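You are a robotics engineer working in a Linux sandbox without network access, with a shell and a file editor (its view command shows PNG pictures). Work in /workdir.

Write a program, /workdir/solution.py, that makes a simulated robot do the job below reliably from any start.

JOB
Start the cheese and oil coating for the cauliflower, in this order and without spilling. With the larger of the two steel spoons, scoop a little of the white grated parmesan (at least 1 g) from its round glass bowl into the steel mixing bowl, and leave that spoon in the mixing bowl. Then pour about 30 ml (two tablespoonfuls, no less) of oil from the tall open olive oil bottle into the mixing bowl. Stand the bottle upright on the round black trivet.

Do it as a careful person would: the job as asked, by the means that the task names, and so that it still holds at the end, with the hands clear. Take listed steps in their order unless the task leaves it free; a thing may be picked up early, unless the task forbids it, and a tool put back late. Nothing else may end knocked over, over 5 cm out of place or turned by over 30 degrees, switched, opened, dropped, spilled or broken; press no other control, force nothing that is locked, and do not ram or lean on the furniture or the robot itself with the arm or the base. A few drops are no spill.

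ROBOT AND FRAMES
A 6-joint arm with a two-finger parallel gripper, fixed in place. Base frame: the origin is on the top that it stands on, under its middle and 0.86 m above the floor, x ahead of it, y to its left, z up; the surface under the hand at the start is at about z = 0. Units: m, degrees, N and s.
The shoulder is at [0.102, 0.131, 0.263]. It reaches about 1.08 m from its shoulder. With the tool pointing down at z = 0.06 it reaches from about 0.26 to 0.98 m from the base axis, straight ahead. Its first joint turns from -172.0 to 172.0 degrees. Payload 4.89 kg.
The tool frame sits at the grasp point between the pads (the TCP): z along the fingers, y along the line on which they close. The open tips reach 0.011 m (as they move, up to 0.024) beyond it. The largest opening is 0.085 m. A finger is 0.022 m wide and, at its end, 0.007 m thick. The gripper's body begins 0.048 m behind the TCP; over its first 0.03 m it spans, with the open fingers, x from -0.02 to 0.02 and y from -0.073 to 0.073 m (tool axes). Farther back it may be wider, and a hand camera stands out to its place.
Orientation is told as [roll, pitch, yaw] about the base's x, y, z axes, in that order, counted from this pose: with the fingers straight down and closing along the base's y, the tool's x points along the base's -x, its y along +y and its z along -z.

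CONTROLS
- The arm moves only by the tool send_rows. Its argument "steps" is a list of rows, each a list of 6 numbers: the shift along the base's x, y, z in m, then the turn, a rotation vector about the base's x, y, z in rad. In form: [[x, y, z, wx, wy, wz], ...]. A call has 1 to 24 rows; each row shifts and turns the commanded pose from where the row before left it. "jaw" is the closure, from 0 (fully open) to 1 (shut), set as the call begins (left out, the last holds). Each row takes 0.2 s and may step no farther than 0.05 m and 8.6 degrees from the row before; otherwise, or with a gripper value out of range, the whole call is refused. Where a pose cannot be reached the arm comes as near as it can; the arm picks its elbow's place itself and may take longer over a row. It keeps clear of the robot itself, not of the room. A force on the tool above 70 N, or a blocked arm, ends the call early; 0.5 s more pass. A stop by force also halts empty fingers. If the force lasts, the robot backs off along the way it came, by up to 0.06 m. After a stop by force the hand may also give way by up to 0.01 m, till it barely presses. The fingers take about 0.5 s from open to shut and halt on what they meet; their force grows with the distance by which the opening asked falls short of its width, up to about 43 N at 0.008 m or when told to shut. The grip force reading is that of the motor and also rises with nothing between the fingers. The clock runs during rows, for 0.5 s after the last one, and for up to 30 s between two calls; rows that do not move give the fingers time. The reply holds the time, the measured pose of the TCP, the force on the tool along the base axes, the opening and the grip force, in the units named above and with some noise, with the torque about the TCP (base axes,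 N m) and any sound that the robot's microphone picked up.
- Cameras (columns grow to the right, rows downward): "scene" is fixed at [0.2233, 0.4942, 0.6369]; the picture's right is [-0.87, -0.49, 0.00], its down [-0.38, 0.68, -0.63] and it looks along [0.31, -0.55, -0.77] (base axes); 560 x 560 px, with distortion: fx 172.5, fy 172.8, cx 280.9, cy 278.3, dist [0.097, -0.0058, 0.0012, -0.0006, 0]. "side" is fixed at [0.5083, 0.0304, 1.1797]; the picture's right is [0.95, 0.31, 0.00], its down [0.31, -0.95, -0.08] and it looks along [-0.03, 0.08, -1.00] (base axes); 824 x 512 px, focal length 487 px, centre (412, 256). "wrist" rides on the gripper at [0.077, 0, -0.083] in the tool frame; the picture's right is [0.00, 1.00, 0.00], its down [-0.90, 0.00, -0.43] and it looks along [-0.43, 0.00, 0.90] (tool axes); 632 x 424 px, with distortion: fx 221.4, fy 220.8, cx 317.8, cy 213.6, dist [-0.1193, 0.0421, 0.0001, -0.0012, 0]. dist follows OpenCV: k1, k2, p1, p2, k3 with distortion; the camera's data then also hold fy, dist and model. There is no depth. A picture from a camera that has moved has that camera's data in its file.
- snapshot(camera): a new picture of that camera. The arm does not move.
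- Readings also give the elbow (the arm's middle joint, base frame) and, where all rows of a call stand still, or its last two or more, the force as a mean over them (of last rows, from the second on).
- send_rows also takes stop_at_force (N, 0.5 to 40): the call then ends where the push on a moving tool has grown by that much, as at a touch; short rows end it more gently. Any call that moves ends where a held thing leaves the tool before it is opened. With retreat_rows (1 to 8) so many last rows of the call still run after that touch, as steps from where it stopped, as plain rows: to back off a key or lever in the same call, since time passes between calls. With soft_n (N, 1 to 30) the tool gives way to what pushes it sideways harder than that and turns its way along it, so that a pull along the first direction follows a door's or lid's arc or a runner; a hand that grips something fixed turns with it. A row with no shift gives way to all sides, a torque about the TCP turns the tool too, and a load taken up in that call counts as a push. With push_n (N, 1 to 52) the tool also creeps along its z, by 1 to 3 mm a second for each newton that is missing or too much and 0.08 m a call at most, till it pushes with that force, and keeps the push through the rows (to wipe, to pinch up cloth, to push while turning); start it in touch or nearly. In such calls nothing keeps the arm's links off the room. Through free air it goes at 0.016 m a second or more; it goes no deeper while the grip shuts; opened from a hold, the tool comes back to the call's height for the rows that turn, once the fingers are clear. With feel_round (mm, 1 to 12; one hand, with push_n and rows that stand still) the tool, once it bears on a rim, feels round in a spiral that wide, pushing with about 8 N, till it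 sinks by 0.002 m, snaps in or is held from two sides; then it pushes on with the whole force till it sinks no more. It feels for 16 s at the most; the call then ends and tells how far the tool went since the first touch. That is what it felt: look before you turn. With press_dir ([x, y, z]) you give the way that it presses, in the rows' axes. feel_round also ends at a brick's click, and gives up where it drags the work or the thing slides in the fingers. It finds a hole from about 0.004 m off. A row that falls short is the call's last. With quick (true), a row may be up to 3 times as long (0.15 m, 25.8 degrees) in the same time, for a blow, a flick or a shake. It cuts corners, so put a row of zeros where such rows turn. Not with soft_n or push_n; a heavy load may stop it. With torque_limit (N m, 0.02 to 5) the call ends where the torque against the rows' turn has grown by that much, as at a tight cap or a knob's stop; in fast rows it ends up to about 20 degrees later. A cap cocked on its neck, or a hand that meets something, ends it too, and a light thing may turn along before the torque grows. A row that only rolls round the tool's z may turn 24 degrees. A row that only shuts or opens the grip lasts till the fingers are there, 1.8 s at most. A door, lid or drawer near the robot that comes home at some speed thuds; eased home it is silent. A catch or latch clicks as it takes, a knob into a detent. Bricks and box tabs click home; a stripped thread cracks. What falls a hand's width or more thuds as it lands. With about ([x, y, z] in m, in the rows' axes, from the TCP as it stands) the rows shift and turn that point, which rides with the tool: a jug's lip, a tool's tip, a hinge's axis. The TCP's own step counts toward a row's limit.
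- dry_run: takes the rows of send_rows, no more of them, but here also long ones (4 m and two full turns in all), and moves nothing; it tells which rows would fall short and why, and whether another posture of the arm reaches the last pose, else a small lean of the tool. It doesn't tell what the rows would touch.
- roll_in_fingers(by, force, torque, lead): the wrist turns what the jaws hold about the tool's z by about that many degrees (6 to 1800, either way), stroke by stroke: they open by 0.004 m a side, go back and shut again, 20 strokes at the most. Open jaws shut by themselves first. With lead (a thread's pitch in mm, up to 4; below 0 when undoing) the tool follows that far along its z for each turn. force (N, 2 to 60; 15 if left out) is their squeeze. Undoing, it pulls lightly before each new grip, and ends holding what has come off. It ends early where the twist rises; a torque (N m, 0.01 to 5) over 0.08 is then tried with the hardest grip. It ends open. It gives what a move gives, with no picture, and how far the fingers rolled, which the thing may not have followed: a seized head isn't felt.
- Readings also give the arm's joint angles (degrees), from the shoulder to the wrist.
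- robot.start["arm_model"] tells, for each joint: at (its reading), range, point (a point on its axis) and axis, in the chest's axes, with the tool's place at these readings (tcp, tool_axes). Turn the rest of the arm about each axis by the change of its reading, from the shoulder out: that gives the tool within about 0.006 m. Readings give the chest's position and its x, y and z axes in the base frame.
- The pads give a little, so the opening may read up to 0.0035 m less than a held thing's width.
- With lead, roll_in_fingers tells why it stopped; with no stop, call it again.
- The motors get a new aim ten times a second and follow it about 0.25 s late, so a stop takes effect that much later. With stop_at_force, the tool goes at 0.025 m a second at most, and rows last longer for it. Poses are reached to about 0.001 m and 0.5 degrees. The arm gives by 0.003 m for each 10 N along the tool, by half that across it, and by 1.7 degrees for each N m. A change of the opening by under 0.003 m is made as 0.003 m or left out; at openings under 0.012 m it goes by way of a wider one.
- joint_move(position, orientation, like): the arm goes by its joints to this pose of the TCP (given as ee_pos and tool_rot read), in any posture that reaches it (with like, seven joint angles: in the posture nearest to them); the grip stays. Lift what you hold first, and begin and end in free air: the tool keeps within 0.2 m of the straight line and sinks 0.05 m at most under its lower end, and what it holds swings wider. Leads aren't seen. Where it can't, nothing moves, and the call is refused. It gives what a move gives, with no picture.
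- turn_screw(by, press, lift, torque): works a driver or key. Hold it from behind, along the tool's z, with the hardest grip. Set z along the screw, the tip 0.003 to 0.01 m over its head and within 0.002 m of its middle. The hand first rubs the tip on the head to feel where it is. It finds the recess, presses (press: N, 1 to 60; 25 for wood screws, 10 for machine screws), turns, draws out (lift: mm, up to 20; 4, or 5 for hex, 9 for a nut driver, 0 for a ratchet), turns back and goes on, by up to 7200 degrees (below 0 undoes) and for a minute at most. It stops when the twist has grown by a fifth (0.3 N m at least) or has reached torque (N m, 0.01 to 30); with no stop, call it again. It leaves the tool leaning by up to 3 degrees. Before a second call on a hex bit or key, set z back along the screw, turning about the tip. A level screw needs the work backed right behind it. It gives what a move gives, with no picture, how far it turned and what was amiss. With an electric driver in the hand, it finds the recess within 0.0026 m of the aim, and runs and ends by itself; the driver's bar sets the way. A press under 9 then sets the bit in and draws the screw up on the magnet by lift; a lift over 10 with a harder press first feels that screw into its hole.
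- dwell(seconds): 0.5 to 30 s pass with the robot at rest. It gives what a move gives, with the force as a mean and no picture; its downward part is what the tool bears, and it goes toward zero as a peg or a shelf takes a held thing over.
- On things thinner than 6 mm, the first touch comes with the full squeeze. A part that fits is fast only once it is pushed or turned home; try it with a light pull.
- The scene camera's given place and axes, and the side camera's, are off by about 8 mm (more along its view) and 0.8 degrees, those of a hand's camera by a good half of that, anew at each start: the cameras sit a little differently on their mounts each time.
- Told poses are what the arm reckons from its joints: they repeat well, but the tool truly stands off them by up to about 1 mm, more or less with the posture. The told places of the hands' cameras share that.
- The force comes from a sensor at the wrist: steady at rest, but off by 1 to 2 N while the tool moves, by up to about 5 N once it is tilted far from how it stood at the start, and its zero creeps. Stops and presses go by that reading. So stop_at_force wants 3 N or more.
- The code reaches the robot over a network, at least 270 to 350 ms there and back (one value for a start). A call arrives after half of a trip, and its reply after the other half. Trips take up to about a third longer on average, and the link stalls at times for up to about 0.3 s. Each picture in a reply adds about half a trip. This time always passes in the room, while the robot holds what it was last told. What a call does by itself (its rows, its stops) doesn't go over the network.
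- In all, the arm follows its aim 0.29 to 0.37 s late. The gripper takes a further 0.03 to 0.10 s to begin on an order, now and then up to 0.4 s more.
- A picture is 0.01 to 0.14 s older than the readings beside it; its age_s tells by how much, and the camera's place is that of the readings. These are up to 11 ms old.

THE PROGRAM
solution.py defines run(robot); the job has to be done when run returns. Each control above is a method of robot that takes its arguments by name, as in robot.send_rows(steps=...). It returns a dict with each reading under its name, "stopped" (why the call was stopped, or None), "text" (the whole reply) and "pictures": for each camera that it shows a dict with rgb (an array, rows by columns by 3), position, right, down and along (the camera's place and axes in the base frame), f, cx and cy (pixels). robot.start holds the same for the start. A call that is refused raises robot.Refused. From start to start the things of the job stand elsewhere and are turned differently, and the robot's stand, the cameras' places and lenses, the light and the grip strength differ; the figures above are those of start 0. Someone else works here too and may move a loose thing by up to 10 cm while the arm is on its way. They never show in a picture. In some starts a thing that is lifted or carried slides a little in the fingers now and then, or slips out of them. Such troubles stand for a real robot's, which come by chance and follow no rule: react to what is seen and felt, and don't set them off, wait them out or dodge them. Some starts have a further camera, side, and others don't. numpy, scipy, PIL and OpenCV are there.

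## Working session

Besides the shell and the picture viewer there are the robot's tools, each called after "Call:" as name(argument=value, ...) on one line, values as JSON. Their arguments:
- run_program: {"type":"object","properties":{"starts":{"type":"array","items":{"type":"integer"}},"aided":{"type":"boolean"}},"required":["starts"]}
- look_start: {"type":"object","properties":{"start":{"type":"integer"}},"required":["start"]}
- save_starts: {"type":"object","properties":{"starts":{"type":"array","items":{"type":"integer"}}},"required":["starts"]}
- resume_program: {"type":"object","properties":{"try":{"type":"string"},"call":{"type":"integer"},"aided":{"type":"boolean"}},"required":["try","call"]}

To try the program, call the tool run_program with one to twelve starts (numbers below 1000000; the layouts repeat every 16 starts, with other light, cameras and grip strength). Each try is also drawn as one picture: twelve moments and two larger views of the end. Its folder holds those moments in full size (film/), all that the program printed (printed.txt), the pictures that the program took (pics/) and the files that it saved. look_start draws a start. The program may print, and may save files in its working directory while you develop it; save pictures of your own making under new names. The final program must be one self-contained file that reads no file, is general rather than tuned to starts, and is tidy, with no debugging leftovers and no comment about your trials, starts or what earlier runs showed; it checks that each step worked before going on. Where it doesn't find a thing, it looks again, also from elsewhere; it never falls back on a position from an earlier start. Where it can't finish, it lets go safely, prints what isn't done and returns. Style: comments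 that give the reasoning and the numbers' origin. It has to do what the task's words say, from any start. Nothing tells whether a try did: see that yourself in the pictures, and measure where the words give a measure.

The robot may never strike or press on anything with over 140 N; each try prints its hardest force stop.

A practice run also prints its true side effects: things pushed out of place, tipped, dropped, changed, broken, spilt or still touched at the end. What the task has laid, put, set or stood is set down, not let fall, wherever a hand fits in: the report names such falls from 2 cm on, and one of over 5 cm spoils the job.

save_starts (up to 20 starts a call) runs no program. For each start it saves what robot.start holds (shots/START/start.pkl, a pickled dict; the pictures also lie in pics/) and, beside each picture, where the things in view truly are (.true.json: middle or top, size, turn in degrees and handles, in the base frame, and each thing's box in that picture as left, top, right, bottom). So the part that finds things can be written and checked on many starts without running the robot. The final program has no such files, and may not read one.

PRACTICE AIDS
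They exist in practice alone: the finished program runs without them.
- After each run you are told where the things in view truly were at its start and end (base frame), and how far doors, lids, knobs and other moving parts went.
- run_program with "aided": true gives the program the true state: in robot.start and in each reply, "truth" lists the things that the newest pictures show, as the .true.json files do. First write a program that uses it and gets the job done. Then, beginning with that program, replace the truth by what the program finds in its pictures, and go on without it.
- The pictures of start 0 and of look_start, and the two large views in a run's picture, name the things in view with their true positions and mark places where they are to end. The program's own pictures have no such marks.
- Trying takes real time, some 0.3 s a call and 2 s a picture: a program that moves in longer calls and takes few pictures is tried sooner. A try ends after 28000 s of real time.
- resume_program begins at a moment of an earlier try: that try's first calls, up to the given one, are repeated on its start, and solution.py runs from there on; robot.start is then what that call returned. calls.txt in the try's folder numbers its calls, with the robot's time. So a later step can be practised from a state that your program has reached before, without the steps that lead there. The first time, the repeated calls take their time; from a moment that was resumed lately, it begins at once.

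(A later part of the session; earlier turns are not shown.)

View /workdir/pics/all_side.png

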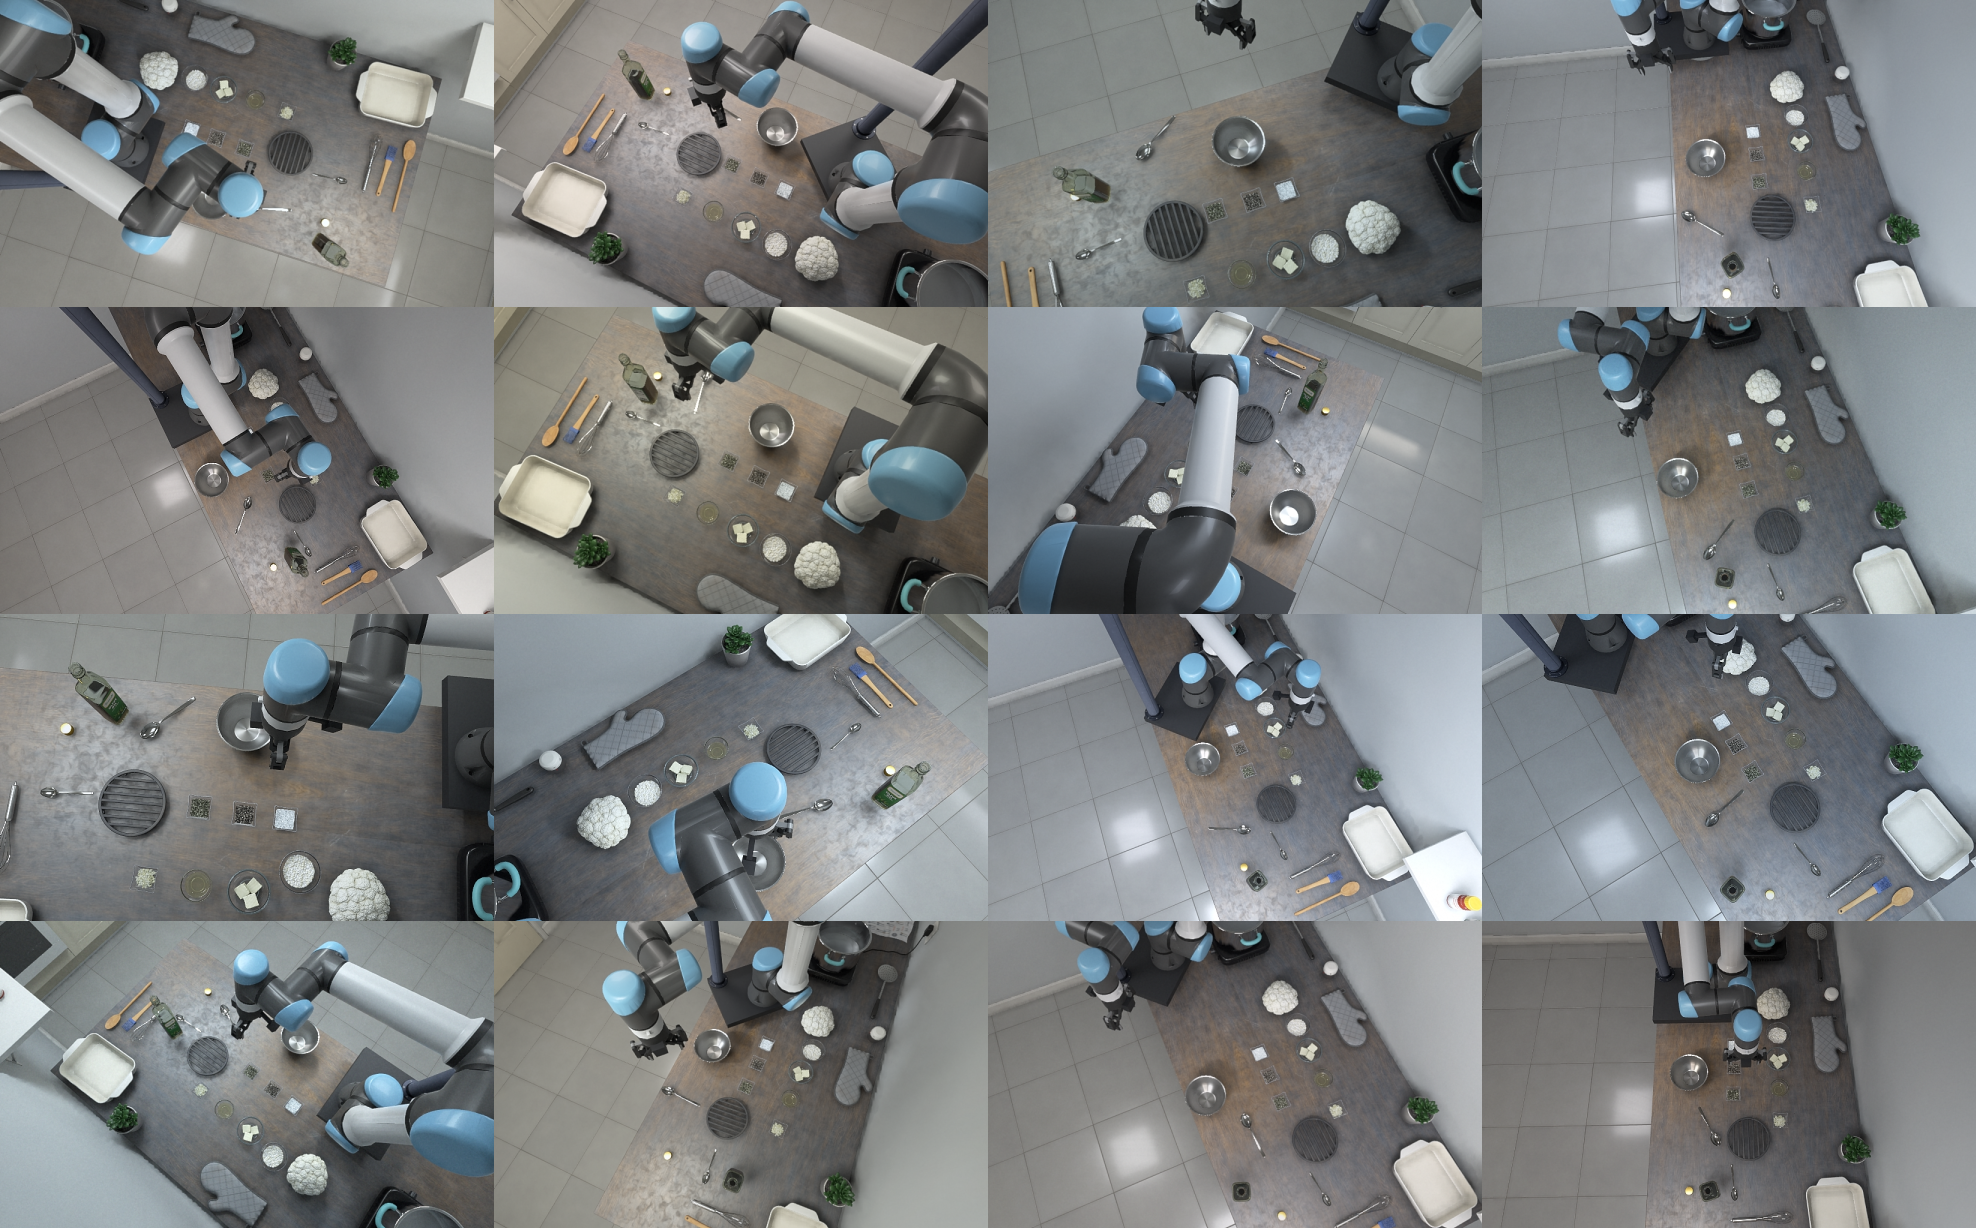

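View /workdir/pics/all_wrist.png

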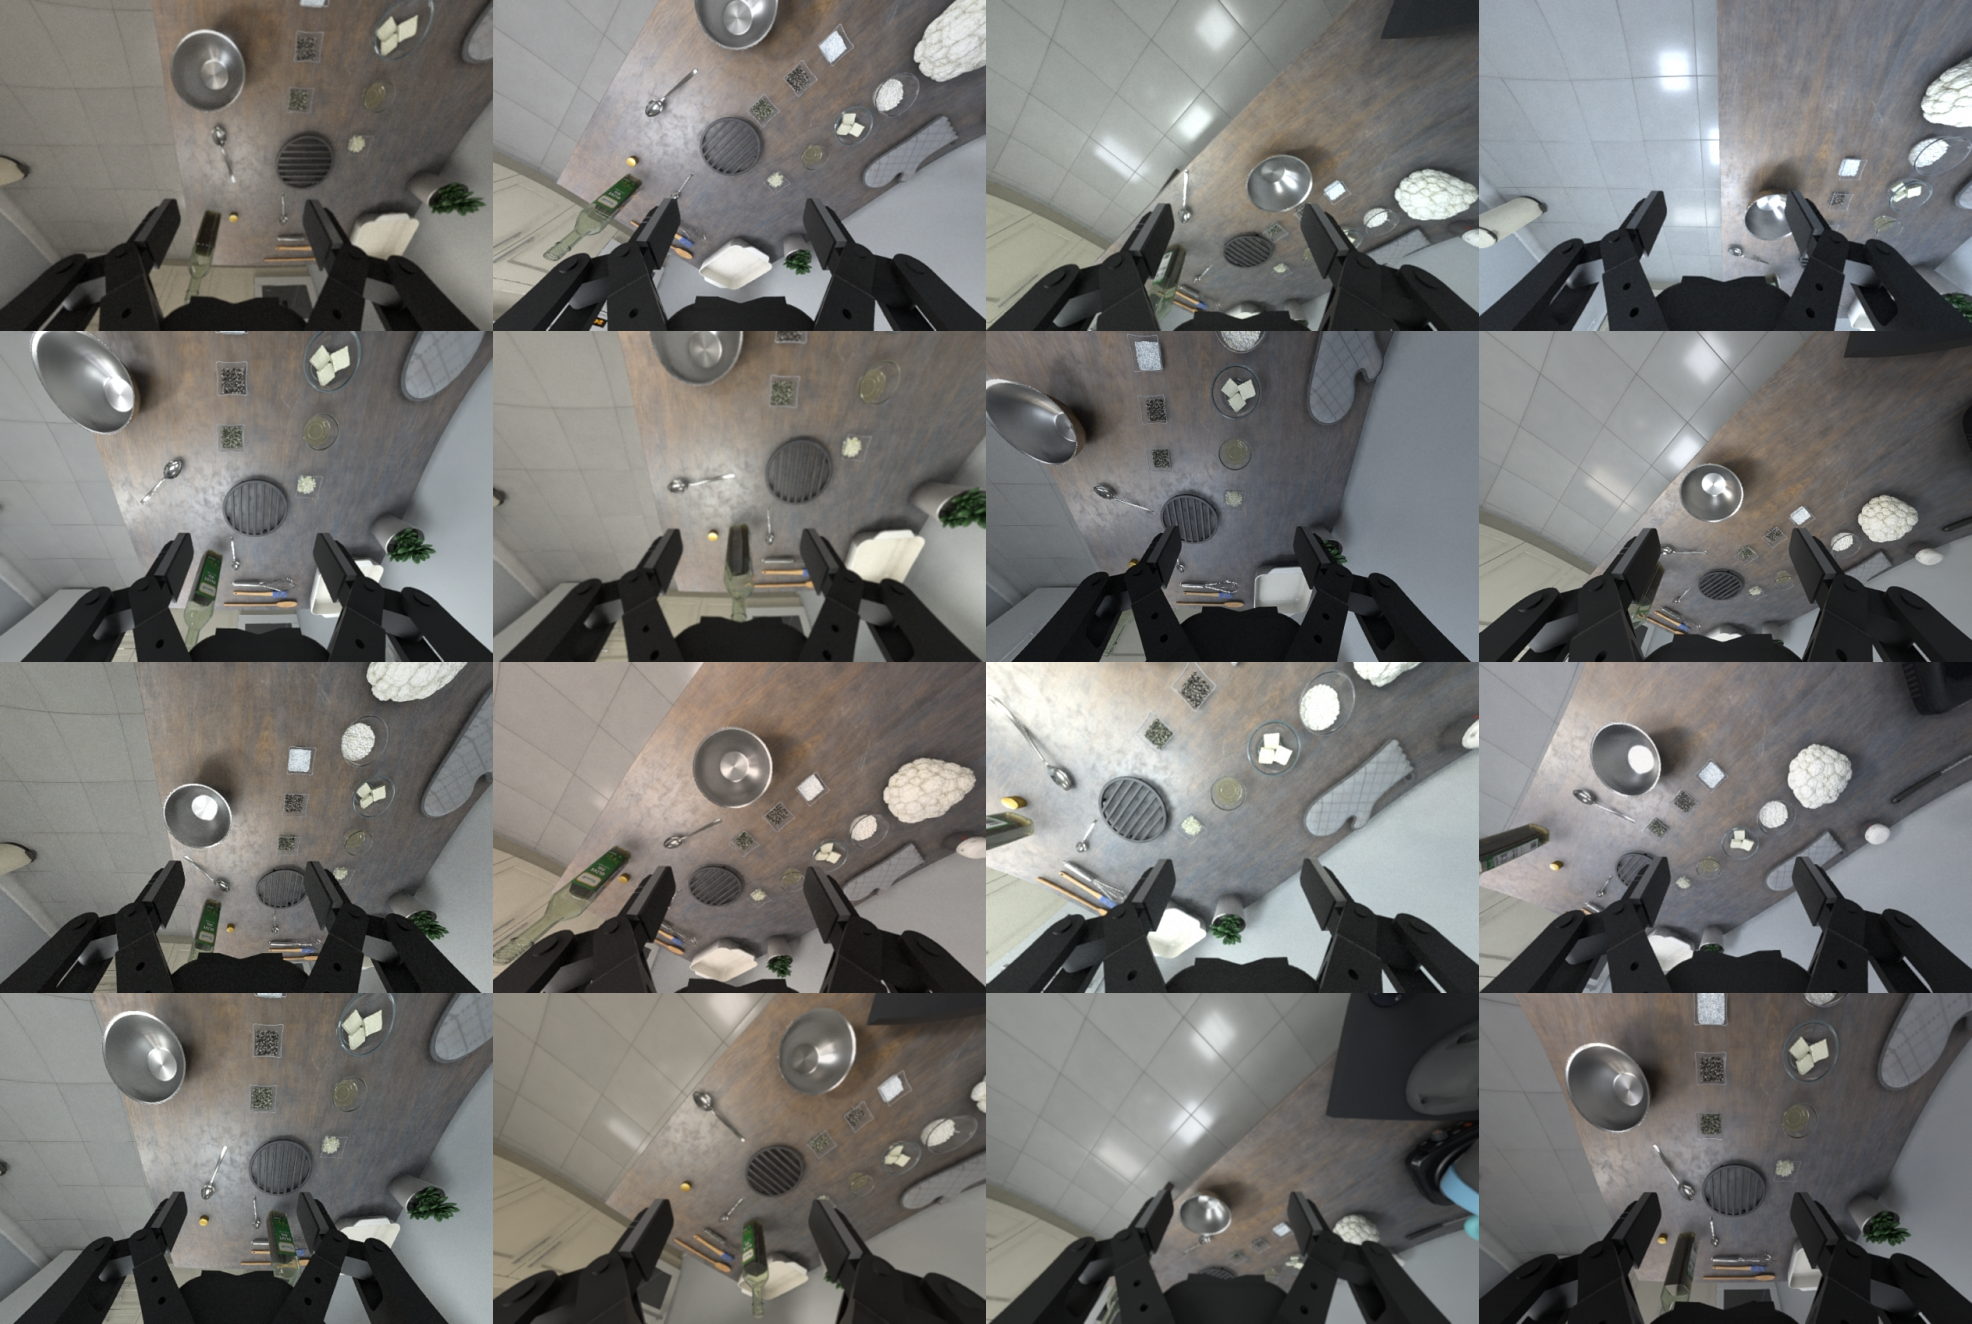

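View /workdir/pics/all_scene.png

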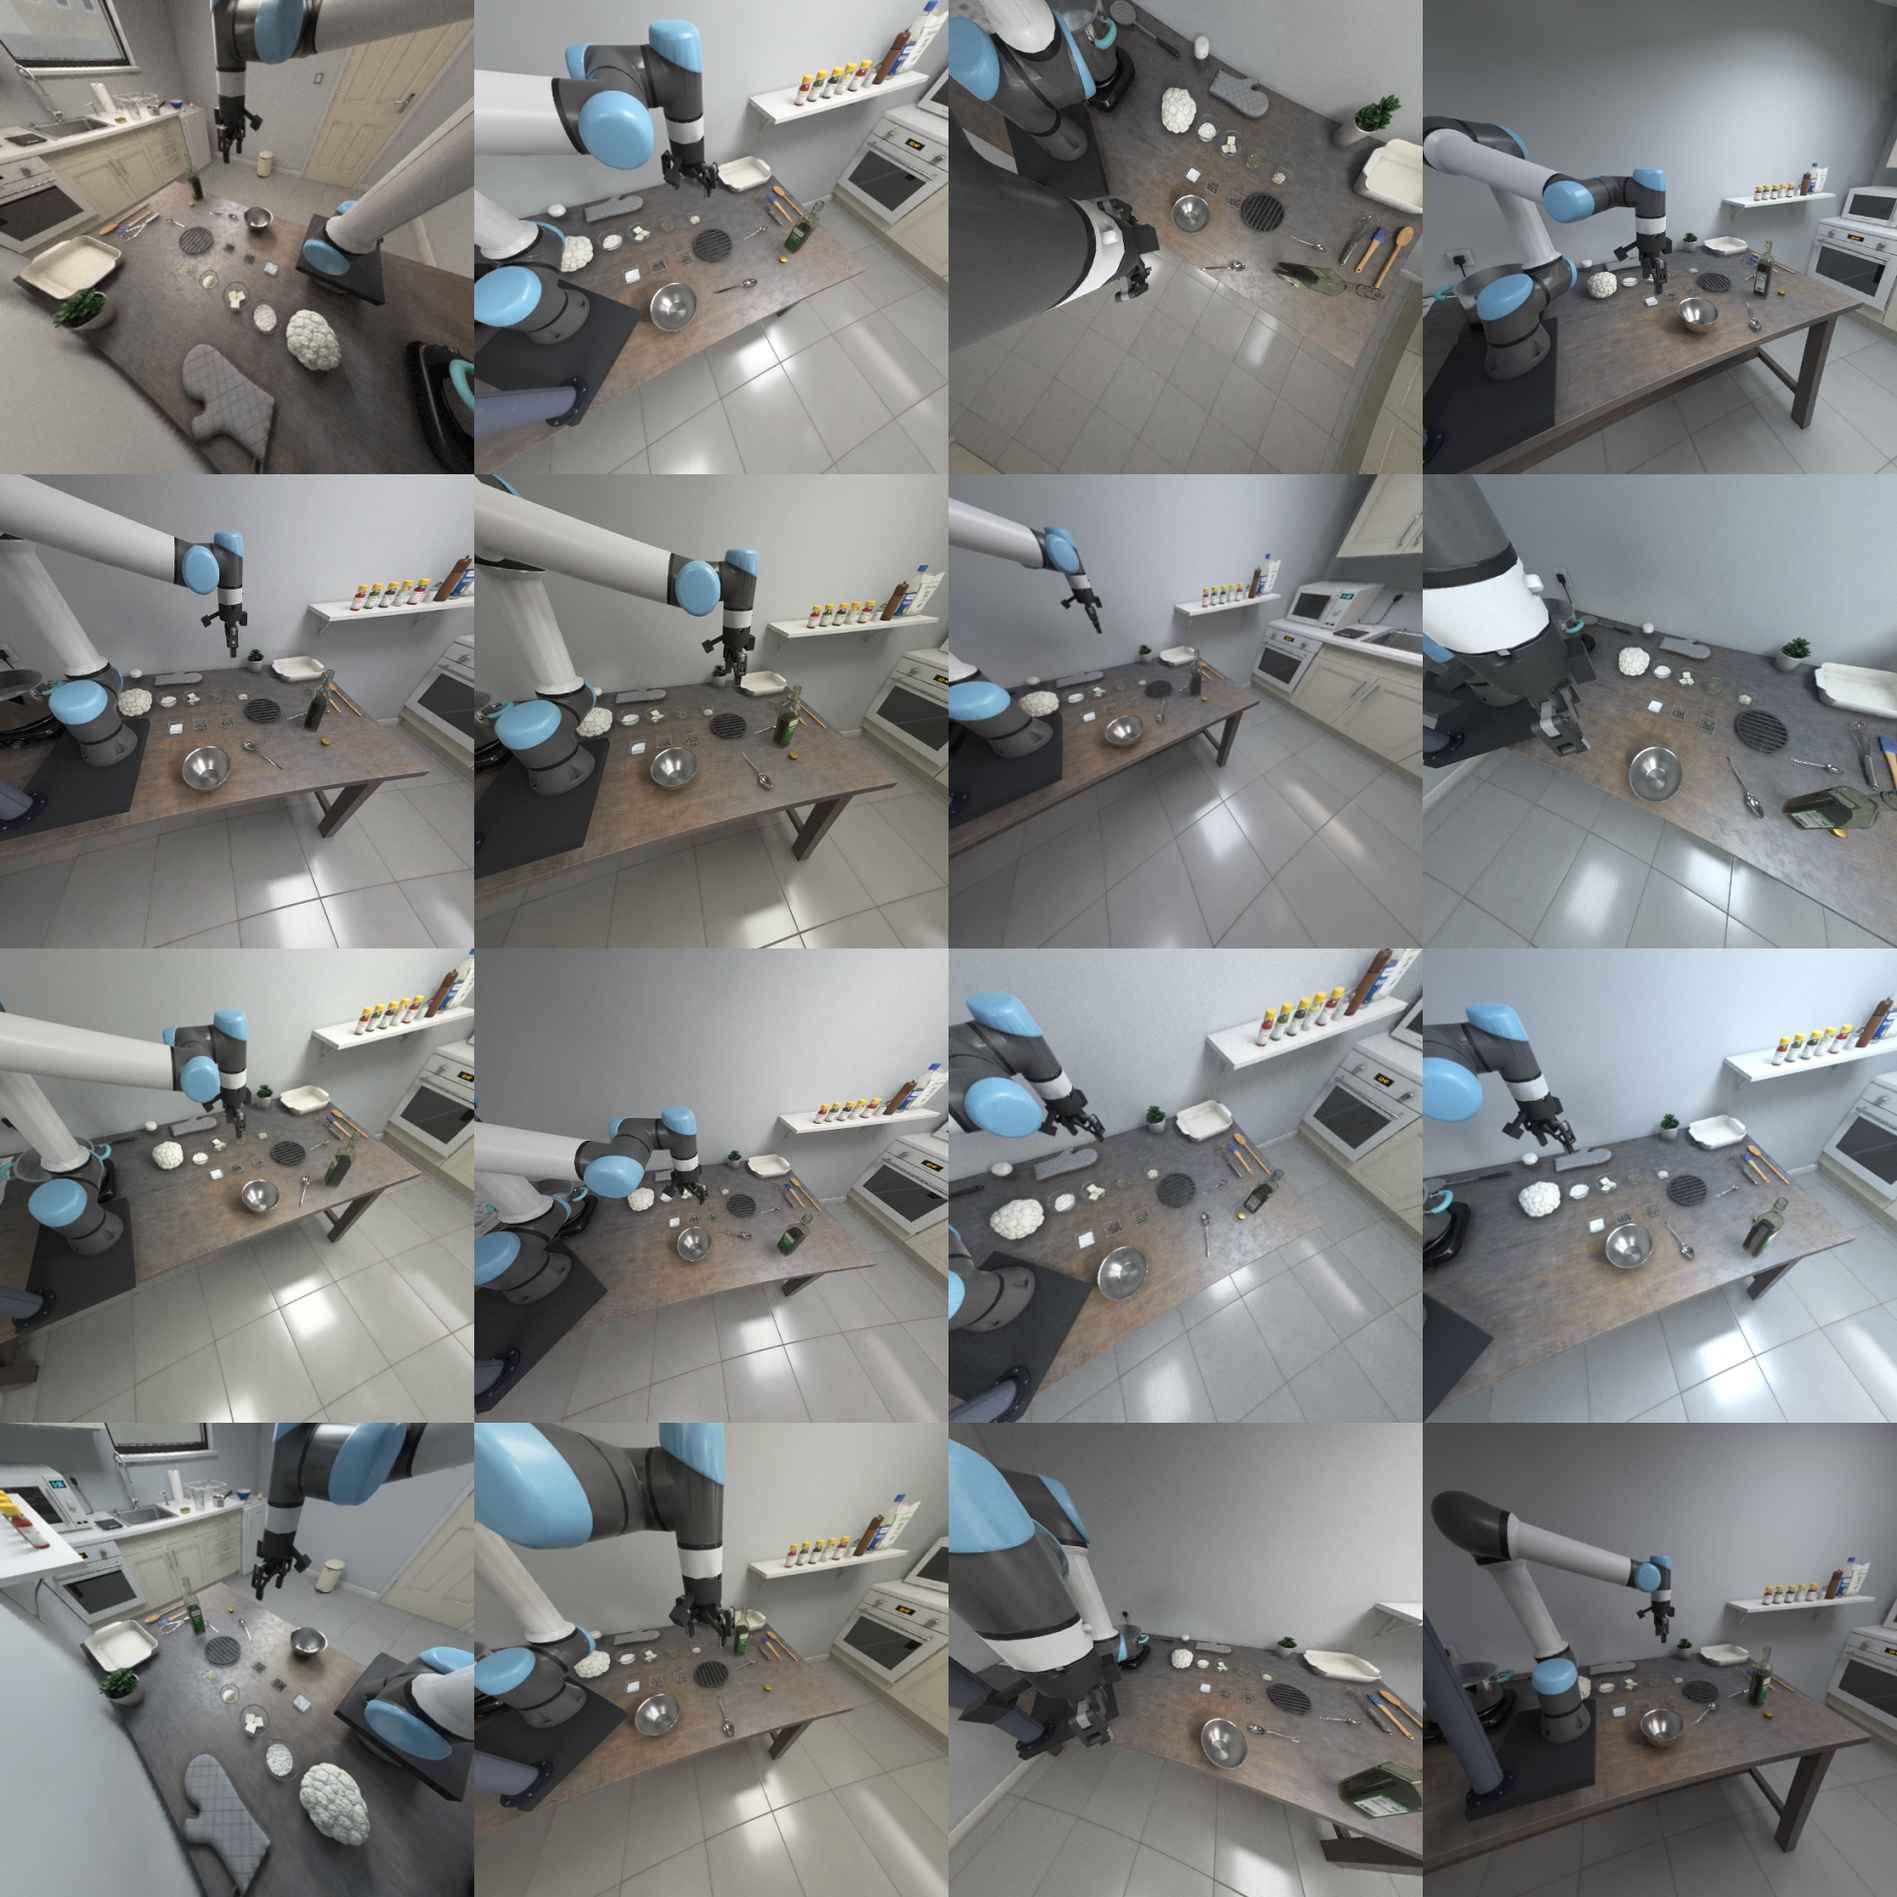

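```bash
mkdir -p /workdir/dev && cd /workdir && cat > dev/base0.py <<'E'
import pickle, time, os
import cv2
import numpy as np
from scipy.spatial.transform import Rotation as Rot
np.set_printoptions(precision=4, suppress=True, linewidth=160)
TOOL0 = np.diag([-1., 1., -1.])
UP = np.array([0., 0., 1.])
def unit(v):
    v = np.asarray(v, float); return v / np.linalg.norm(v)
def rot(axis, deg):
    return Rot.from_rotvec(unit(axis) * np.radians(deg)).as_matrix()
def pose(p, R):
    T = np.eye(4); T[:3, :3] = R; T[:3, 3] = p; return T
def hd(az):
    return np.array([np.cos(np.radians(az)), np.sin(np.radians(az)), 0.])
def down(yaw=0., pitch=0.):
    """pitch>0: fingers lean toward heading yaw (camera is behind / below)."""
    return rot(UP, yaw) @ rot([0, 1, 0], -pitch) @ TOOL0
CAM = np.array([0.077, 0, -0.083])
def look(target, yaw, dist, off=0.):
    """tool pose whose camera looks at target along heading yaw, off deg from straight down"""
    R = down(yaw, off - 25.5)
    a = R @ np.array([-0.43, 0, 0.903])
    return pose(np.asarray(target) - dist * a - R @ CAM, R)
class Arm:
    def __init__(s, robot):
        s.r = robot; s.take(robot.start); s.cmd = s.T.copy(); s.n = 0
    def take(s, rep):
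        s.rep = rep
        s.T = pose(rep['ee_pos'], Rot.from_euler('xyz', rep['tool_rot'], degrees=True).as_matrix() @ TOOL0)
        s.q = np.array(rep['joint angles']); return rep
    def rows(s, poses, **kw):
        st = []; A = s.cmd
        for B in poses:
            st.append([float(x) for x in np.r_[B[:3, 3] - A[:3, 3], Rot.from_matrix(B[:3, :3] @ A[:3, :3].T).as_rotvec()]]); A = B
        t = time.time()
        rep = s.take(s.r.send_rows(steps=st, **kw))
        s.cmd = A.copy()
        e = s.T[:3, 3] - A[:3, 3]; er = np.degrees(Rot.from_matrix(s.T[:3, :3] @ A[:3, :3].T).as_rotvec())
        print('rows', len(st), 't', rep['time'], 'err', e * 1000, er.round(2), 'q', s.q, 'F', rep['force'], 'gap', rep['finger_gap'], rep['stopped'], list(rep.get('pictures', {})), 'real %.1f' % (time.time() - t))
        if rep['stopped'] or np.linalg.norm(e) > 0.01: s.cmd = s.T.copy(); print(rep['text'])
        return rep
    def move(s, B, v=0.04, w=7., **kw):
        A = s.cmd.copy()
        rv = Rot.from_matrix(B[:3, :3] @ A[:3, :3].T).as_rotvec(); d = B[:3, 3] - A[:3, 3]
        n = max(1, int(np.ceil(max(np.linalg.norm(d) / v, np.degrees(np.linalg.norm(rv)) / w))))
        P = [pose(A[:3, 3] + d * t, Rot.from_rotvec(rv * t).as_matrix() @ A[:3, :3]) for t in np.arange(1, n + 1) / n]
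        for i in range(0, n, 24):
            rep = s.rows(P[i:i + 24], **kw)
            if rep['stopped']: break
        return rep
    def snap(s, name, cam='wrist'):
        t = time.time()
        rep = s.take(s.r.snapshot(camera=cam))
        pickle.dump(rep, open(f'{name}.pkl', 'wb'))
        print('snap', name, 'real %.1f' % (time.time() - t))
        return rep['pictures'][cam]
def truth(rep):
    t = rep['truth']
    t = t['things'] if isinstance(t, dict) else t
    return {x['name']: x for x in t}
E
cat > dev/e1.py <<'E'
def run(robot):
    print(os.getcwd(), os.listdir('.'), dir(robot))
    print(robot.start['truth'])
    a = Arm(robot); tr = truth(robot.start)
    for s in (0.5, 0.5, 0.5, 2, 2, 2, 5, 5, 5, 10, 10):
        t = time.time(); r = robot.dwell(seconds=s); print(s, r['time'], r['force'], r['torque'], time.time() - t)
    print(r['text']); print(r.keys())
    sp = np.array(tr['spoon']['centre']); yaw = tr['spoon']['yaw']
    r = a.move(look(sp, 0, 0.3)); print(r['text']); a.snap('sp0')
    a.move(look(sp, yaw + 90, 0.2)); a.snap('sp1')
    a.move(look(sp, yaw + 90, 0.17, 40)); a.snap('sp2')
    a.move(look(sp, 0, 0.35))
    pb = np.array(tr['parmesan bowl']['centre'])
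    a.move(look(pb, 45, 0.35)); a.snap('pb0')
    a.move(look(pb, 45, 0.19)); a.snap('pb1')
    a.move(look(pb, 45, 0.35))
    mb = np.array(tr['small mixing bowl']['centre'])
    a.move(look(mb, 0, 0.35)); 
    a.move(look(mb, 0, 0.24)); a.snap('mb1')
    a.move(look(mb, 0, 0.35)); 
    a.move(look(np.array(tr['trivet']['centre']), 0, 0.25)); a.snap('tr1')
    b = np.array(tr['olive oil bottle']['centre'])
    a.move(look(b + [0, 0, 0.03], -10, 0.33, 65)); a.snap('bt1')
    print(a.rep['truth'])
    r = robot.dry_run(steps=[[0.5, 0, 0, 0, 0, 0]]); print(r)
E
cat dev/base0.py dev/e1.py > solution.py
```

```text
(no output)
```

Call:
run_program(starts=[0], aided=true)

```text
start 0: the program crashed; ended at 54 s after 13 calls; force stops 0; side effects: none; picture: runs/002_start0/film.png
truly, at the start (base frame, m): spoon middle [0.63, -0.067, 0.009], turned -167.0 degrees; parmesan bowl middle [0.193, 0.34, 0.022], turned 0.0 degrees; small mixing bowl middle [0.411, -0.087, 0.039], turned -88.0 degrees; olive oil bottle middle [0.868, -0.128, 0.144], turned -15.0 degrees; trivet middle [0.65, 0.171, 0.009], turned -89.0 degrees; seasoning dish middle [0.468, 0.132, 0.012], turned -1.0 degrees; pepper dish middle [0.348, 0.138, 0.012], turned 0.0 degrees
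truly, at the end (base frame, m): spoon middle [0.63, -0.067, 0.009], turned -167.0 degrees; parmesan bowl middle [0.193, 0.34, 0.022], turned 0.0 degrees; small mixing bowl middle [0.411, -0.087, 0.039], turned -88.0 degrees; olive oil bottle middle [0.868, -0.128, 0.144], turned -15.0 degrees; trivet middle [0.65, 0.171, 0.009], turned -89.0 degrees; lid middle [0.86, -0.05, 0.01], turned 0.0 degrees; teaspoon middle [0.83, 0.125, 0.007], turned 4.0 degrees; seasoning dish middle [0.468, 0.132, 0.012], turned -1.0 degrees; pepper dish middle [0.348, 0.138, 0.012], turned 0.0 degrees; garlic dish middle [0.587, 0.326, 0.012], turned -3.0 degrees; whisk middle [0.965, 0.23, 0.023], turned 92.0 degrees
0.2] [-0.02, 0.0, 0.0] 1.528385877609253
0.5 2.5 [-0.2, -0.1, -0.4] [0.01, -0.02, 0.0] 1.4084057807922363
0.5 3.9 [0.2, 0.0, -0.1] [0.01, 0.04, 0.0] 1.3547165393829346
2 6.7 [0.0, 0.0, -0.2] [0.0, 0.0, 0.0] 3.107927083969116
2 9.4 [0.1, 0.0, -0.2] [0.0, 0.02, 0.0] 4.291378974914551
2 12.2 [0.2, 0.0, 0.0] [-0.01, 0.03, 0.0] 3.2190208435058594
5 18.1 [0.2, 0.0, -0.2] [-0.01, 0.03, 0.0] 8.906365633010864
5 23.9 [0.1, 0.0, 0.3] [0.0, 0.01, 0.0] 7.992932081222534
5 29.7 [0.1, 0.0, 0.1] [-0.01, 0.01, 0.0] 7.2702412605285645
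10 40.5 [0.2, 0.0, 0.0] [-0.01, 0.04, 0.0] 11.829782724380493
10 51.4 [0.2, 0.3, 0.0] [-0.05, 0.03, 0.0] 12.199383735656738
time: 51.4
ee_pos: [0.5128, -0.004, 0.3993]
tool_rot: [0.0, 0.0, 0.0]
force: [0.2, 0.3, 0.0]
mean force: [0.13, 0.07, 0.03]
torque: [-0.05, 0.03, 0.0]
finger_gap: 0.0851
gripper_force: 0.0
joint angles: [-17.7, -7.7, 0.0, 104.0, 96.3, 90.0, -17.7]
elbow: [0.0079, 0.0238, 0.684]
chest position: [0.0, -0.0002, 0.2631]
chest axes: [[1.0, 0.0, 0.0], [0.0, 1.0, 0.0], [0.0, 0.0, 1.0]]
dict_keys(['stopped', 'text', 'time', 'ee_pos', 'tool_rot', 'force', 'mean force', 'torque', 'finger_gap', 'gripper_force', 'joint angles', 'elbow', 'chest position', 'chest axes', 'truth', 'pictures'])
rows 7 t 53.7 err [ 0.1414 -0.2     0.4176] [-0.09  0.    0.04] q [-16.2  35.2   0.   77.2  87.8  97.  -14.7] F [0.4, -1.8, -1.7] gap 0.0851 None [] real 4.1
time: 53.7
ee_pos: [0.6641, -0.0672, 0.2014]
tool_rot: [-0.1, 25.5, 0.0]
force: [0.4, -1.8, -1.7]
torque: [0.25, 0.14, -0.16]
finger_gap: 0.0851
gripper_force: 0.1
joint angles: [-16.2, 35.2, 0.0, 77.2, 87.8, 97.0, -14.7]
elbow: [0.297, -0.0621, 0.61]
joints allow a turn about the tool's z of: [190.0, -160.0]
chest position: [0.0, -0.0002, 0.2631]
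chest axes: [[1.0, 0.0, 0.0], [0.0, 1.0, 0.0], [0.0, 0.0, 1.0]]
Traceback (most recent call last):
  File "solution.py", line 70, in run
    r = a.move(look(sp, 0, 0.3)); print(r['text']); a.snap('sp0')
                                                    ~~~~~~^^^^^^^
  File "solution.py", line 54, in snap
    rep = s.take(s.r.snapshot(camera=cam))
  File "solution.py", line 30, in take
    s.T = pose(rep['ee_pos'], Rot.from_euler('xyz', rep['tool_rot'], degrees=True).as_matrix() @ TOOL0)
               ~~~^^^^^^^^^^
KeyError: 'ee_pos'
```

```bash
cd /workdir; ls -R runs | head -40; head -c 3000 runs/002_start0/printed.txt; cat runs/002_start0/calls.txt
```

```text
runs:
002_start0

runs/002_start0:
calls.txt
film
film.png
pics
printed.txt
solution.py

runs/002_start0/film:
00_0s.png
01_7s.png
02_7s.png
03_12s.png
04_18s.png
05_24s.png
06_24s.png
07_30s.png
08_41s.png
09_51s.png
10_51s.png
11_54s.png

runs/002_start0/pics:
000_scene.json
000_scene.png
000_side.json
000_side.png
000_wrist.json
000_wrist.png
020_wrist.json
020_wrist.png
/workdir/runs/002_start0 ['.link', 'solution.py', 'printed.txt', 'pics'] ['Refused', '__class__', '__delattr__', '__dict__', '__dir__', '__doc__', '__eq__', '__firstlineno__', '__format__', '__ge__', '__getattr__', '__getattribute__', '__getstate__', '__gt__', '__hash__', '__init__', '__init_subclass__', '__le__', '__lt__', '__module__', '__ne__', '__new__', '__reduce__', '__reduce_ex__', '__repr__', '__setattr__', '__sizeof__', '__static_attributes__', '__str__', '__subclasshook__', '__weakref__', '_answer', '_n', 'start']
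[{'name': 'spoon', 'centre': [0.63, -0.067, 0.009], 'size': [0.189, 0.039, 0.018], 'yaw': -167.0, 'tilt': 0, 'foot_top_z': [0.0, 0.018], 'handles': [[0.656, -0.061, 0.008]]}, {'name': 'parmesan bowl', 'centre': [0.193, 0.34, 0.022], 'size': [0.106, 0.106, 0.044], 'yaw': 0.0, 'tilt': 0, 'foot_top_z': [0.0, 0.044]}, {'name': 'small mixing bowl', 'centre': [0.411, -0.087, 0.039], 'size': [0.161, 0.159, 0.078], 'yaw': -88.0, 'tilt': 0, 'foot_top_z': [0.0, 0.078]}, {'name': 'olive oil bottle', 'centre': [0.868, -0.128, 0.144], 'size': [0.062, 0.062, 0.288], 'yaw': -15.0, 'tilt': 0, 'foot_top_z': [0.0, 0.288]}, {'name': 'trivet', 'centre': [0.65, 0.171, 0.009], 'size': [0.18, 0.18, 0.018], 'yaw': -89.0, 'tilt': 0, 'foot_top_z': [0.0, 0.018]}, {'name': 'seasoning dish', 'centre': [0.468, 0.132, 0.012], 'size': [0.06, 0.06, 0.025], 'yaw': -1.0, 'tilt': 0, 'foot_top_z': [0.0, 0.025]}, {'name': 'pepper dish', 'centre': [0.348, 0.138, 0.012], 'size': [0.06, 0.06, 0.025], 'yaw': 0.0, 'tilt': 0, 'foot_top_z': [0.0, 0.025]}]
0.5 1.2 [0.0, 0.1, 0.2] [-0.02, 0.0, 0.0] 1.528385877609253
0.5 2.5 [-0.2, -0.1, -0.4] [0.01, -0.02, 0.0] 1.4084057807922363
0.5 3.9 [0.2, 0.0, -0.1] [0.01, 0.04, 0.0] 1.3547165393829346
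2 6.7 [0.0, 0.0, -0.2] [0.0, 0.0, 0.0] 3.107927083969116
2 9.4 [0.1, 0.0, -0.2] [0.0, 0.02, 0.0] 4.291378974914551
2 12.2 [0.2, 0.0, 0.0] [-0.01, 0.03, 0.0] 3.2190208435058594
5 18.1 [0.2, 0.0, -0.2] [-0.01, 0.03, 0.0] 8.906365633010864
5 23.9 [0.1, 0.0, 0.3] [0.0, 0.01, 0.0] 7.992932081222534
5 29.7 [0.1, 0.0, 0.1] [-0.01, 0.01, 0.0] 7.2702412605285645
10 40.5 [0.2, 0.0, 0.0] [-0.01, 0.04, 0.0] 11.829782724380493
10 51.4 [0.2, 0.3, 0.0] [-0.05, 0.03, 0.0] 12.199383735656738
time: 51.4
ee_pos: [0.5128, -0.004, 0.3993]
tool_rot: [0.0, 0.0, 0.0]
force: [0.2, 0.3, 0.0]
mean force: [0.13, 0.07, 0.03]
torque: [-0.05, 0.03, 0.0]
finger_gap: 0.0851
gripper_force: 0.0
joint angles: [-17.7, -7.7, 0.0, 104.0, 96.3, 90.0, -17.7]
elbow: [0.0079, 0.0238, 0.684]
chest position: [0.0, -0.0002, 0.2631]
chest axes: [[1.0, 0.0, 0.0], [0.0, 1.0, 0.0], [0.0, 0.0, 1.0]]
dict_keys(['stopped', 'text', 'time', 'ee_pos', 'tool_rot', 'force', 'mean force', 'torque', 'finger_gap', 'gripper_force', 'joint angles', 'elbow', 'chest position', 'chest axes', 'truth', 'pictures'])
rows 7 t 53.7 err [ 0.1414 -0.2     0.4176] [-0.09  0.    0.04] q [-16.2  35.2   0.   77.2  87.8  97.  -14.7] F [0.4, -1.8, -1.7] gap 0.0851 None [] real 4.1
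time: 53.7
ee_pos: [0.6641, -0.061 1.2 s dwell
2 2.5 s dwell
3 3.9 s dwell
4 6.7 s dwell
5 9.4 s dwell
6 12.2 s dwell
7 18.1 s dwell
8 23.9 s dwell
9 29.7 s dwell
10 40.5 s dwell
11 51.4 s dwell
12 53.7 s send_rows
13 54.0 s snapshot
```

```bash
cd /workdir; python3 - <<'E'
s=open('dev/base0.py').read()
s=s.replace("rep = s.take(s.r.snapshot(camera=cam))\n","rep = s.r.snapshot(camera=cam); rep['T'] = s.T; s.last = rep\n")
open('dev/base0.py','w').write(s)
s=open('dev/e1.py').read()
s=s.replace("for s in (0.5, 0.5, 0.5, 2, 2, 2, 5, 5, 5, 10, 10)","for s in (0.5, 0.5, 0.5, 0.5,0.5,0.5,2,2,2, 2, 2, 2, 5, 5, 5, 5)").replace("r['force'], r['torque']","r['mean force'], r['torque']").replace("print(r['text']); print(r.keys())","").replace("print(a.rep['truth'])","print(a.last['truth'], a.last['text'])").replace("r = a.move(look(sp, 0, 0.3)); print(r['text']);","a.move(look(sp, 0, 0.3));")
s=s.replace("    print(os.getcwd(), os.listdir('.'), dir(robot))\n    print(robot.start['truth'])\n","")
s=s.replace("a.move(look(sp, yaw + 90, 0.2))","a.move(look(sp, yaw + 90, 0.2, 10))")
open('dev/e1.py','w').write(s)
E
cat dev/base0.py dev/e1.py > solution.py
```

```text
(no output)
```

Call:
run_program(starts=[0], aided=true)

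```text
start 0: the program ran to its end; ended at 84 s after 37 calls; force stops 0; side effects: none; picture: runs/003_start0/film.png
truly, at the start (base frame, m): spoon middle [0.63, -0.067, 0.009], turned -167.0 degrees; parmesan bowl middle [0.193, 0.34, 0.022], turned 0.0 degrees; small mixing bowl middle [0.411, -0.087, 0.039], turned -88.0 degrees; olive oil bottle middle [0.868, -0.128, 0.144], turned -15.0 degrees; trivet middle [0.65, 0.171, 0.009], turned -89.0 degrees; seasoning dish middle [0.468, 0.132, 0.012], turned -1.0 degrees; pepper dish middle [0.348, 0.138, 0.012], turned 0.0 degrees
truly, at the end (base frame, m): spoon middle [0.63, -0.067, 0.009], turned -167.0 degrees; parmesan bowl middle [0.193, 0.34, 0.022], turned 0.0 degrees; small mixing bowl middle [0.411, -0.087, 0.039], turned -88.0 degrees; olive oil bottle middle [0.868, -0.128, 0.144], turned -15.0 degrees; trivet middle [0.65, 0.171, 0.009], turned -89.0 degrees; lid middle [0.86, -0.05, 0.01], turned 0.0 degrees; teaspoon middle [0.83, 0.125, 0.007], turned 4.0 degrees; seasoning dish middle [0.468, 0.132, 0.012], turned -1.0 degrees
truly, parts that move: dial turns from 0 (shut) to 355 (open) degrees: 0 at the start, 0 to 0 on the way, 0 at the end
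4], 'yaw': 0.0, 'tilt': 0, 'foot_top_z': [0.0, 0.044]}, {'name': 'small mixing bowl', 'centre': [0.411, -0.087, 0.039], 'size': [0.161, 0.159, 0.078], 'yaw': -88.0, 'tilt': 0, 'foot_top_z': [0.0, 0.078]}, {'name': 'olive oil bottle', 'centre': [0.868, -0.128, 0.144], 'size': [0.062, 0.062, 0.288], 'yaw': -15.0, 'tilt': 0, 'foot_top_z': [0.0, 0.288]}, {'name': 'trivet', 'centre': [0.65, 0.171, 0.009], 'size': [0.18, 0.18, 0.018], 'yaw': -89.0, 'tilt': 0, 'foot_top_z': [0.0, 0.018]}, {'name': 'lid', 'centre': [0.86, -0.05, 0.01], 'size': [0.033, 0.033, 0.02], 'yaw': 0.0, 'tilt': 0, 'foot_top_z': [0.0, 0.02]}, {'name': 'teaspoon', 'centre': [0.83, 0.125, 0.007], 'size': [0.14, 0.029, 0.014], 'yaw': 4.0, 'tilt': 0, 'foot_top_z': [0.0, 0.014], 'handles': [[0.811, 0.124, 0.007]]}, {'name': 'seasoning dish', 'centre': [0.468, 0.132, 0.012], 'size': [0.06, 0.06, 0.025], 'yaw': -1.0, 'tilt': 0, 'foot_top_z': [0.0, 0.025]}] taken
{'stopped': None, 'text': 'would fall short: row 1 (row 1: joint 3 at its end (1 is at the shoulder); short by 0.087 m and 0.0 degrees; no clear posture reaches the last pose from here)', 'would fall short': 'row 1 (row 1: joint 3 at its end (1 is at the shoulder); short by 0.087 m and 0.0 degrees; no clear posture reaches the last pose from here)', 'truth': [{'name': 'spoon', 'centre': [0.63, -0.067, 0.009], 'size': [0.189, 0.039, 0.018], 'yaw': -167.0, 'tilt': 0, 'foot_top_z': [0.0, 0.018], 'handles': [[0.656, -0.061, 0.008]]}, {'name': 'parmesan bowl', 'centre': [0.193, 0.34, 0.022], 'size': [0.106, 0.106, 0.044], 'yaw': 0.0, 'tilt': 0, 'foot_top_z': [0.0, 0.044]}, {'name': 'small mixing bowl', 'centre': [0.411, -0.087, 0.039], 'size': [0.161, 0.159, 0.078], 'yaw': -88.0, 'tilt': 0, 'foot_top_z': [0.0, 0.078]}, {'name': 'olive oil bottle', 'centre': [0.868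, -0.128, 0.144], 'size': [0.062, 0.062, 0.288], 'yaw': -15.0, 'tilt': 0, 'foot_top_z': [0.0, 0.288]}, {'name': 'trivet', 'centre': [0.65, 0.171, 0.009], 'size': [0.18, 0.18, 0.018], 'yaw': -89.0, 'tilt': 0, 'foot_top_z': [0.0, 0.018]}, {'name': 'lid', 'centre': [0.86, -0.05, 0.01], 'size': [0.033, 0.033, 0.02], 'yaw': 0.0, 'tilt': 0, 'foot_top_z': [0.0, 0.02]}, {'name': 'teaspoon', 'centre': [0.83, 0.125, 0.007], 'size': [0.14, 0.029, 0.014], 'yaw': 4.0, 'tilt': 0, 'foot_top_z': [0.0, 0.014], 'handles': [[0.811, 0.124, 0.007]]}, {'name': 'seasoning dish', 'centre': [0.468, 0.132, 0.012], 'size': [0.06, 0.06, 0.025], 'yaw': -1.0, 'tilt': 0, 'foot_top_z': [0.0, 0.025]}], 'pictures': {}}
```

```bash
cd /workdir; cut -c1-220 runs/003_start0/printed.txt | head -42; cat > dev/mos.py <<'E'
import sys,pickle,cv2,numpy as np
def load(f):
    if f.endswith('.pkl'):
        d=pickle.load(open(f,'rb')); p=d['pictures'] if 'pictures' in d else {'a':d}
        p=p.get('wrist') or list(p.values())[0]
        return p['rgb'][:,:,::-1].copy()
    return cv2.imread(f)
def mosaic(ims,cols,sc=1,names=None):
    ims=[cv2.resize(i,None,fx=sc,fy=sc,interpolation=cv2.INTER_AREA if sc<1 else cv2.INTER_CUBIC) for i in ims]
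    h=max(i.shape[0] for i in ims);w=max(i.shape[1] for i in ims)
    ims=[cv2.copyMakeBorder(i,0,h-i.shape[0],0,w-i.shape[1],0) for i in ims]
    if names:
        for i,n in zip(ims,names): cv2.putText(i,n,(3,14),0,0.45,(0,255,255),1)
    while len(ims)%cols: ims.append(np.zeros_like(ims[0]))
    return np.vstack([np.hstack(ims[i:i+cols]) for i in range(0,len(ims),cols)])
if __name__=='__main__':
    cols=int(sys.argv[1]); sc=float(sys.argv[2]); fs=sys.argv[3:]
    cv2.imwrite('/workdir/pics/m.png',mosaic([load(f) for f in fs],cols,sc,[f.replace('runs/','').replace('pics/','')[:-4] for f in fs]))
E
cd runs/003_start0; python3 ../../dev/mos.py 3 1 sp0.pkl sp1.pkl sp2.pkl pb0.pkl pb1.pkl mb1.pkl tr1.pkl bt1.pkl
```

```text
0.5 1.2 [0.0, 0.02, 0.01] [-0.02, -0.02, -0.01] 1.4436371326446533
0.5 2.5 [-0.01, 0.0, 0.01] [0.01, -0.02, 0.0] 1.322876214981079
0.5 3.9 [-0.03, 0.02, -0.01] [0.01, 0.04, 0.0] 1.163557529449463
0.5 5.2 [-0.02, 0.0, -0.01] [0.03, -0.04, 0.0] 0.9909694194793701
0.5 6.5 [0.01, 0.02, -0.01] [0.01, -0.01, -0.01] 2.0541133880615234
0.5 7.8 [0.02, 0.03, -0.04] [-0.01, 0.01, 0.0] 1.40382981300354
2 10.6 [0.02, 0.03, -0.04] [-0.01, 0.02, 0.0] 2.65527606010437
2 13.4 [0.06, 0.05, -0.04] [-0.02, -0.01, -0.01] 2.983311891555786
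2 16.2 [0.1, 0.04, -0.05] [0.01, 0.03, 0.0] 2.942509889602661
2 19.0 [0.08, 0.03, -0.02] [0.01, 0.0, 0.01] 3.568812608718872
2 21.8 [0.1, 0.06, -0.04] [-0.03, 0.02, 0.0] 3.029310703277588
2 24.7 [0.12, 0.06, -0.04] [-0.02, 0.02, 0.01] 3.7971978187561035
5 30.5 [0.15, 0.07, -0.06] [-0.01, 0.06, 0.01] 4.773498296737671
5 36.3 [0.12, 0.07, 0.0] [-0.05, 0.03, 0.0] 6.978531360626221
5 42.1 [0.12, 0.06, 0.03] [-0.04, -0.03, 0.01] 7.043644428253174
5 47.9 [0.13, 0.06, 0.04] [-0.01, 0.02, 0.01] 6.730531692504883
rows 7 t 50.3 err [-0.0586  0.      0.5176] [-0.09  0.    0.04] q [-16.2  35.2   0.   77.2  87.8  97.  -14.7] F [0.6, -2.4, -1.1] gap 0.0851 None [] real 3.5
snap sp0 real 1.6
rows 12 t 54.2 err [-0.2164  0.3636 -0.1555] [ 0.05  0.21 -0.05] q [-26.7  30.2   0.  104.2 124.1  78.2  49.3] F [0.7, -0.2, 0.2] gap 0.0851 None [] real 4.1
snap sp1 real 2.2
rows 5 t 56.6 err [ 0.122  -0.3228  0.5594] [ 0.1   0.02 -0.  ] q [-13.5  31.    0.  115.  152.6 102.8  62.8] F [0.8, 0.0, 0.7] gap 0.0851 None [] real 2.3
snap sp2 real 1.6
rows 13 t 60.8 err [0.4094 0.8    0.1099] [ 0.  -0.3  0.3] q [-16.2  32.8   0.   73.4  81.9  97.  -14.9] F [0.6, -1.9, -2.2] gap 0.0851 None [] real 4.6
rows 16 t 65.0 err [ 0.365  -0.035  -0.1901] [-0.25 -0.39  0.01] q [ 46.6   3.9   0.  110.4  89.   89.7   1.7] F [0.3, -2.1, -0.4] gap 0.0851 None [] real 6.2
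snap pb0 real 1.7
rows 5 t 67.4 err [ 0.5374 -0.1626  0.0346] [-0.19 -0.19 -0.17] q [ 46.5  18.5   0.  121.6 114.6  89.5   1.6] F [0.5, -1.2, -0.2] gap 0.0851 None [] real 3.5
snap pb1 real 3.8
rows 5 t 69.8 err [ 1.165  -0.235  -0.0901] [ 0.02 -0.4  -0.17] q [ 46.5   3.8   0.  110.5  89.1  89.5   1.6] F [-0.4, -1.7, -0.4] gap 0.0851 None [] real 2.8
rows 13 t 73.4 err [ 0.5094 -0.2    -0.1901] [ 0.09 -0.1  -0.14] q [-25.8   3.3   0.  109.   89.  100.7 -23.5] F [0.3, -1.6, -1.4] gap 0.0851 None [] real 4.1
rows 3 t 75.0 err [ 0.4798  0.1    -0.5731] [-0.09  0.    0.04] q [-25.7  11.7   0.  118.1 106.5 100.8 -23.4] F [0.2, -2.4, -1.4] gap 0.0851 None [] real 2.7
snap mb1 real 1.5
rows 3 t 77.0 err [ 0.8094 -0.1    -0.4901] [-0.18 -0.3   0.09] q [-25.7   3.2   0.  109.2  89.4 100.8 -23.5] F [0.1, -1.9, -1.9] gap 0.0851 None [] real 1.7
rows 10 t 80.0 err [ 0.5734  0.9    -0.6746] [-0.27  0.    0.13] q [ 3.  43.   0.  71.5 88.9 88.9  2.8] F [0.7, -2.3, -1.1] gap 0.0851 None [] real 3.2
snap tr1 real 2.2
rows 10 t 83.4 err [ 0.6905 -0.2425  0.5899] [-0.06  0.11  0.14] q [-24.6  11.4   0.  119.3 169.2  80.8 -11.6] F [0.4, 2.3, 1.8] gap 0.0851 None [] real 3.3
snap bt1 real 1.8
[{'name': 'spoon', 'centre': [0.63, -0.067, 0.009], 'size': [0.189, 0.039, 0.018], 'yaw': -167.0, 'tilt': 0, 'foot_top_z': [0.0, 0.018], 'handles': [[0.656, -0.061, 0.008]]}, {'name': 'parmesan bowl', 'centre': [0.193, 0
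{'stopped': None, 'text': 'would fall short: row 1 (row 1: joint 3 at its end (1 is at the shoulder); short by 0.087 m and 0.0 degrees; no clear posture reaches the last pose from here)', 'would fall short': 'row 1 (row 
```

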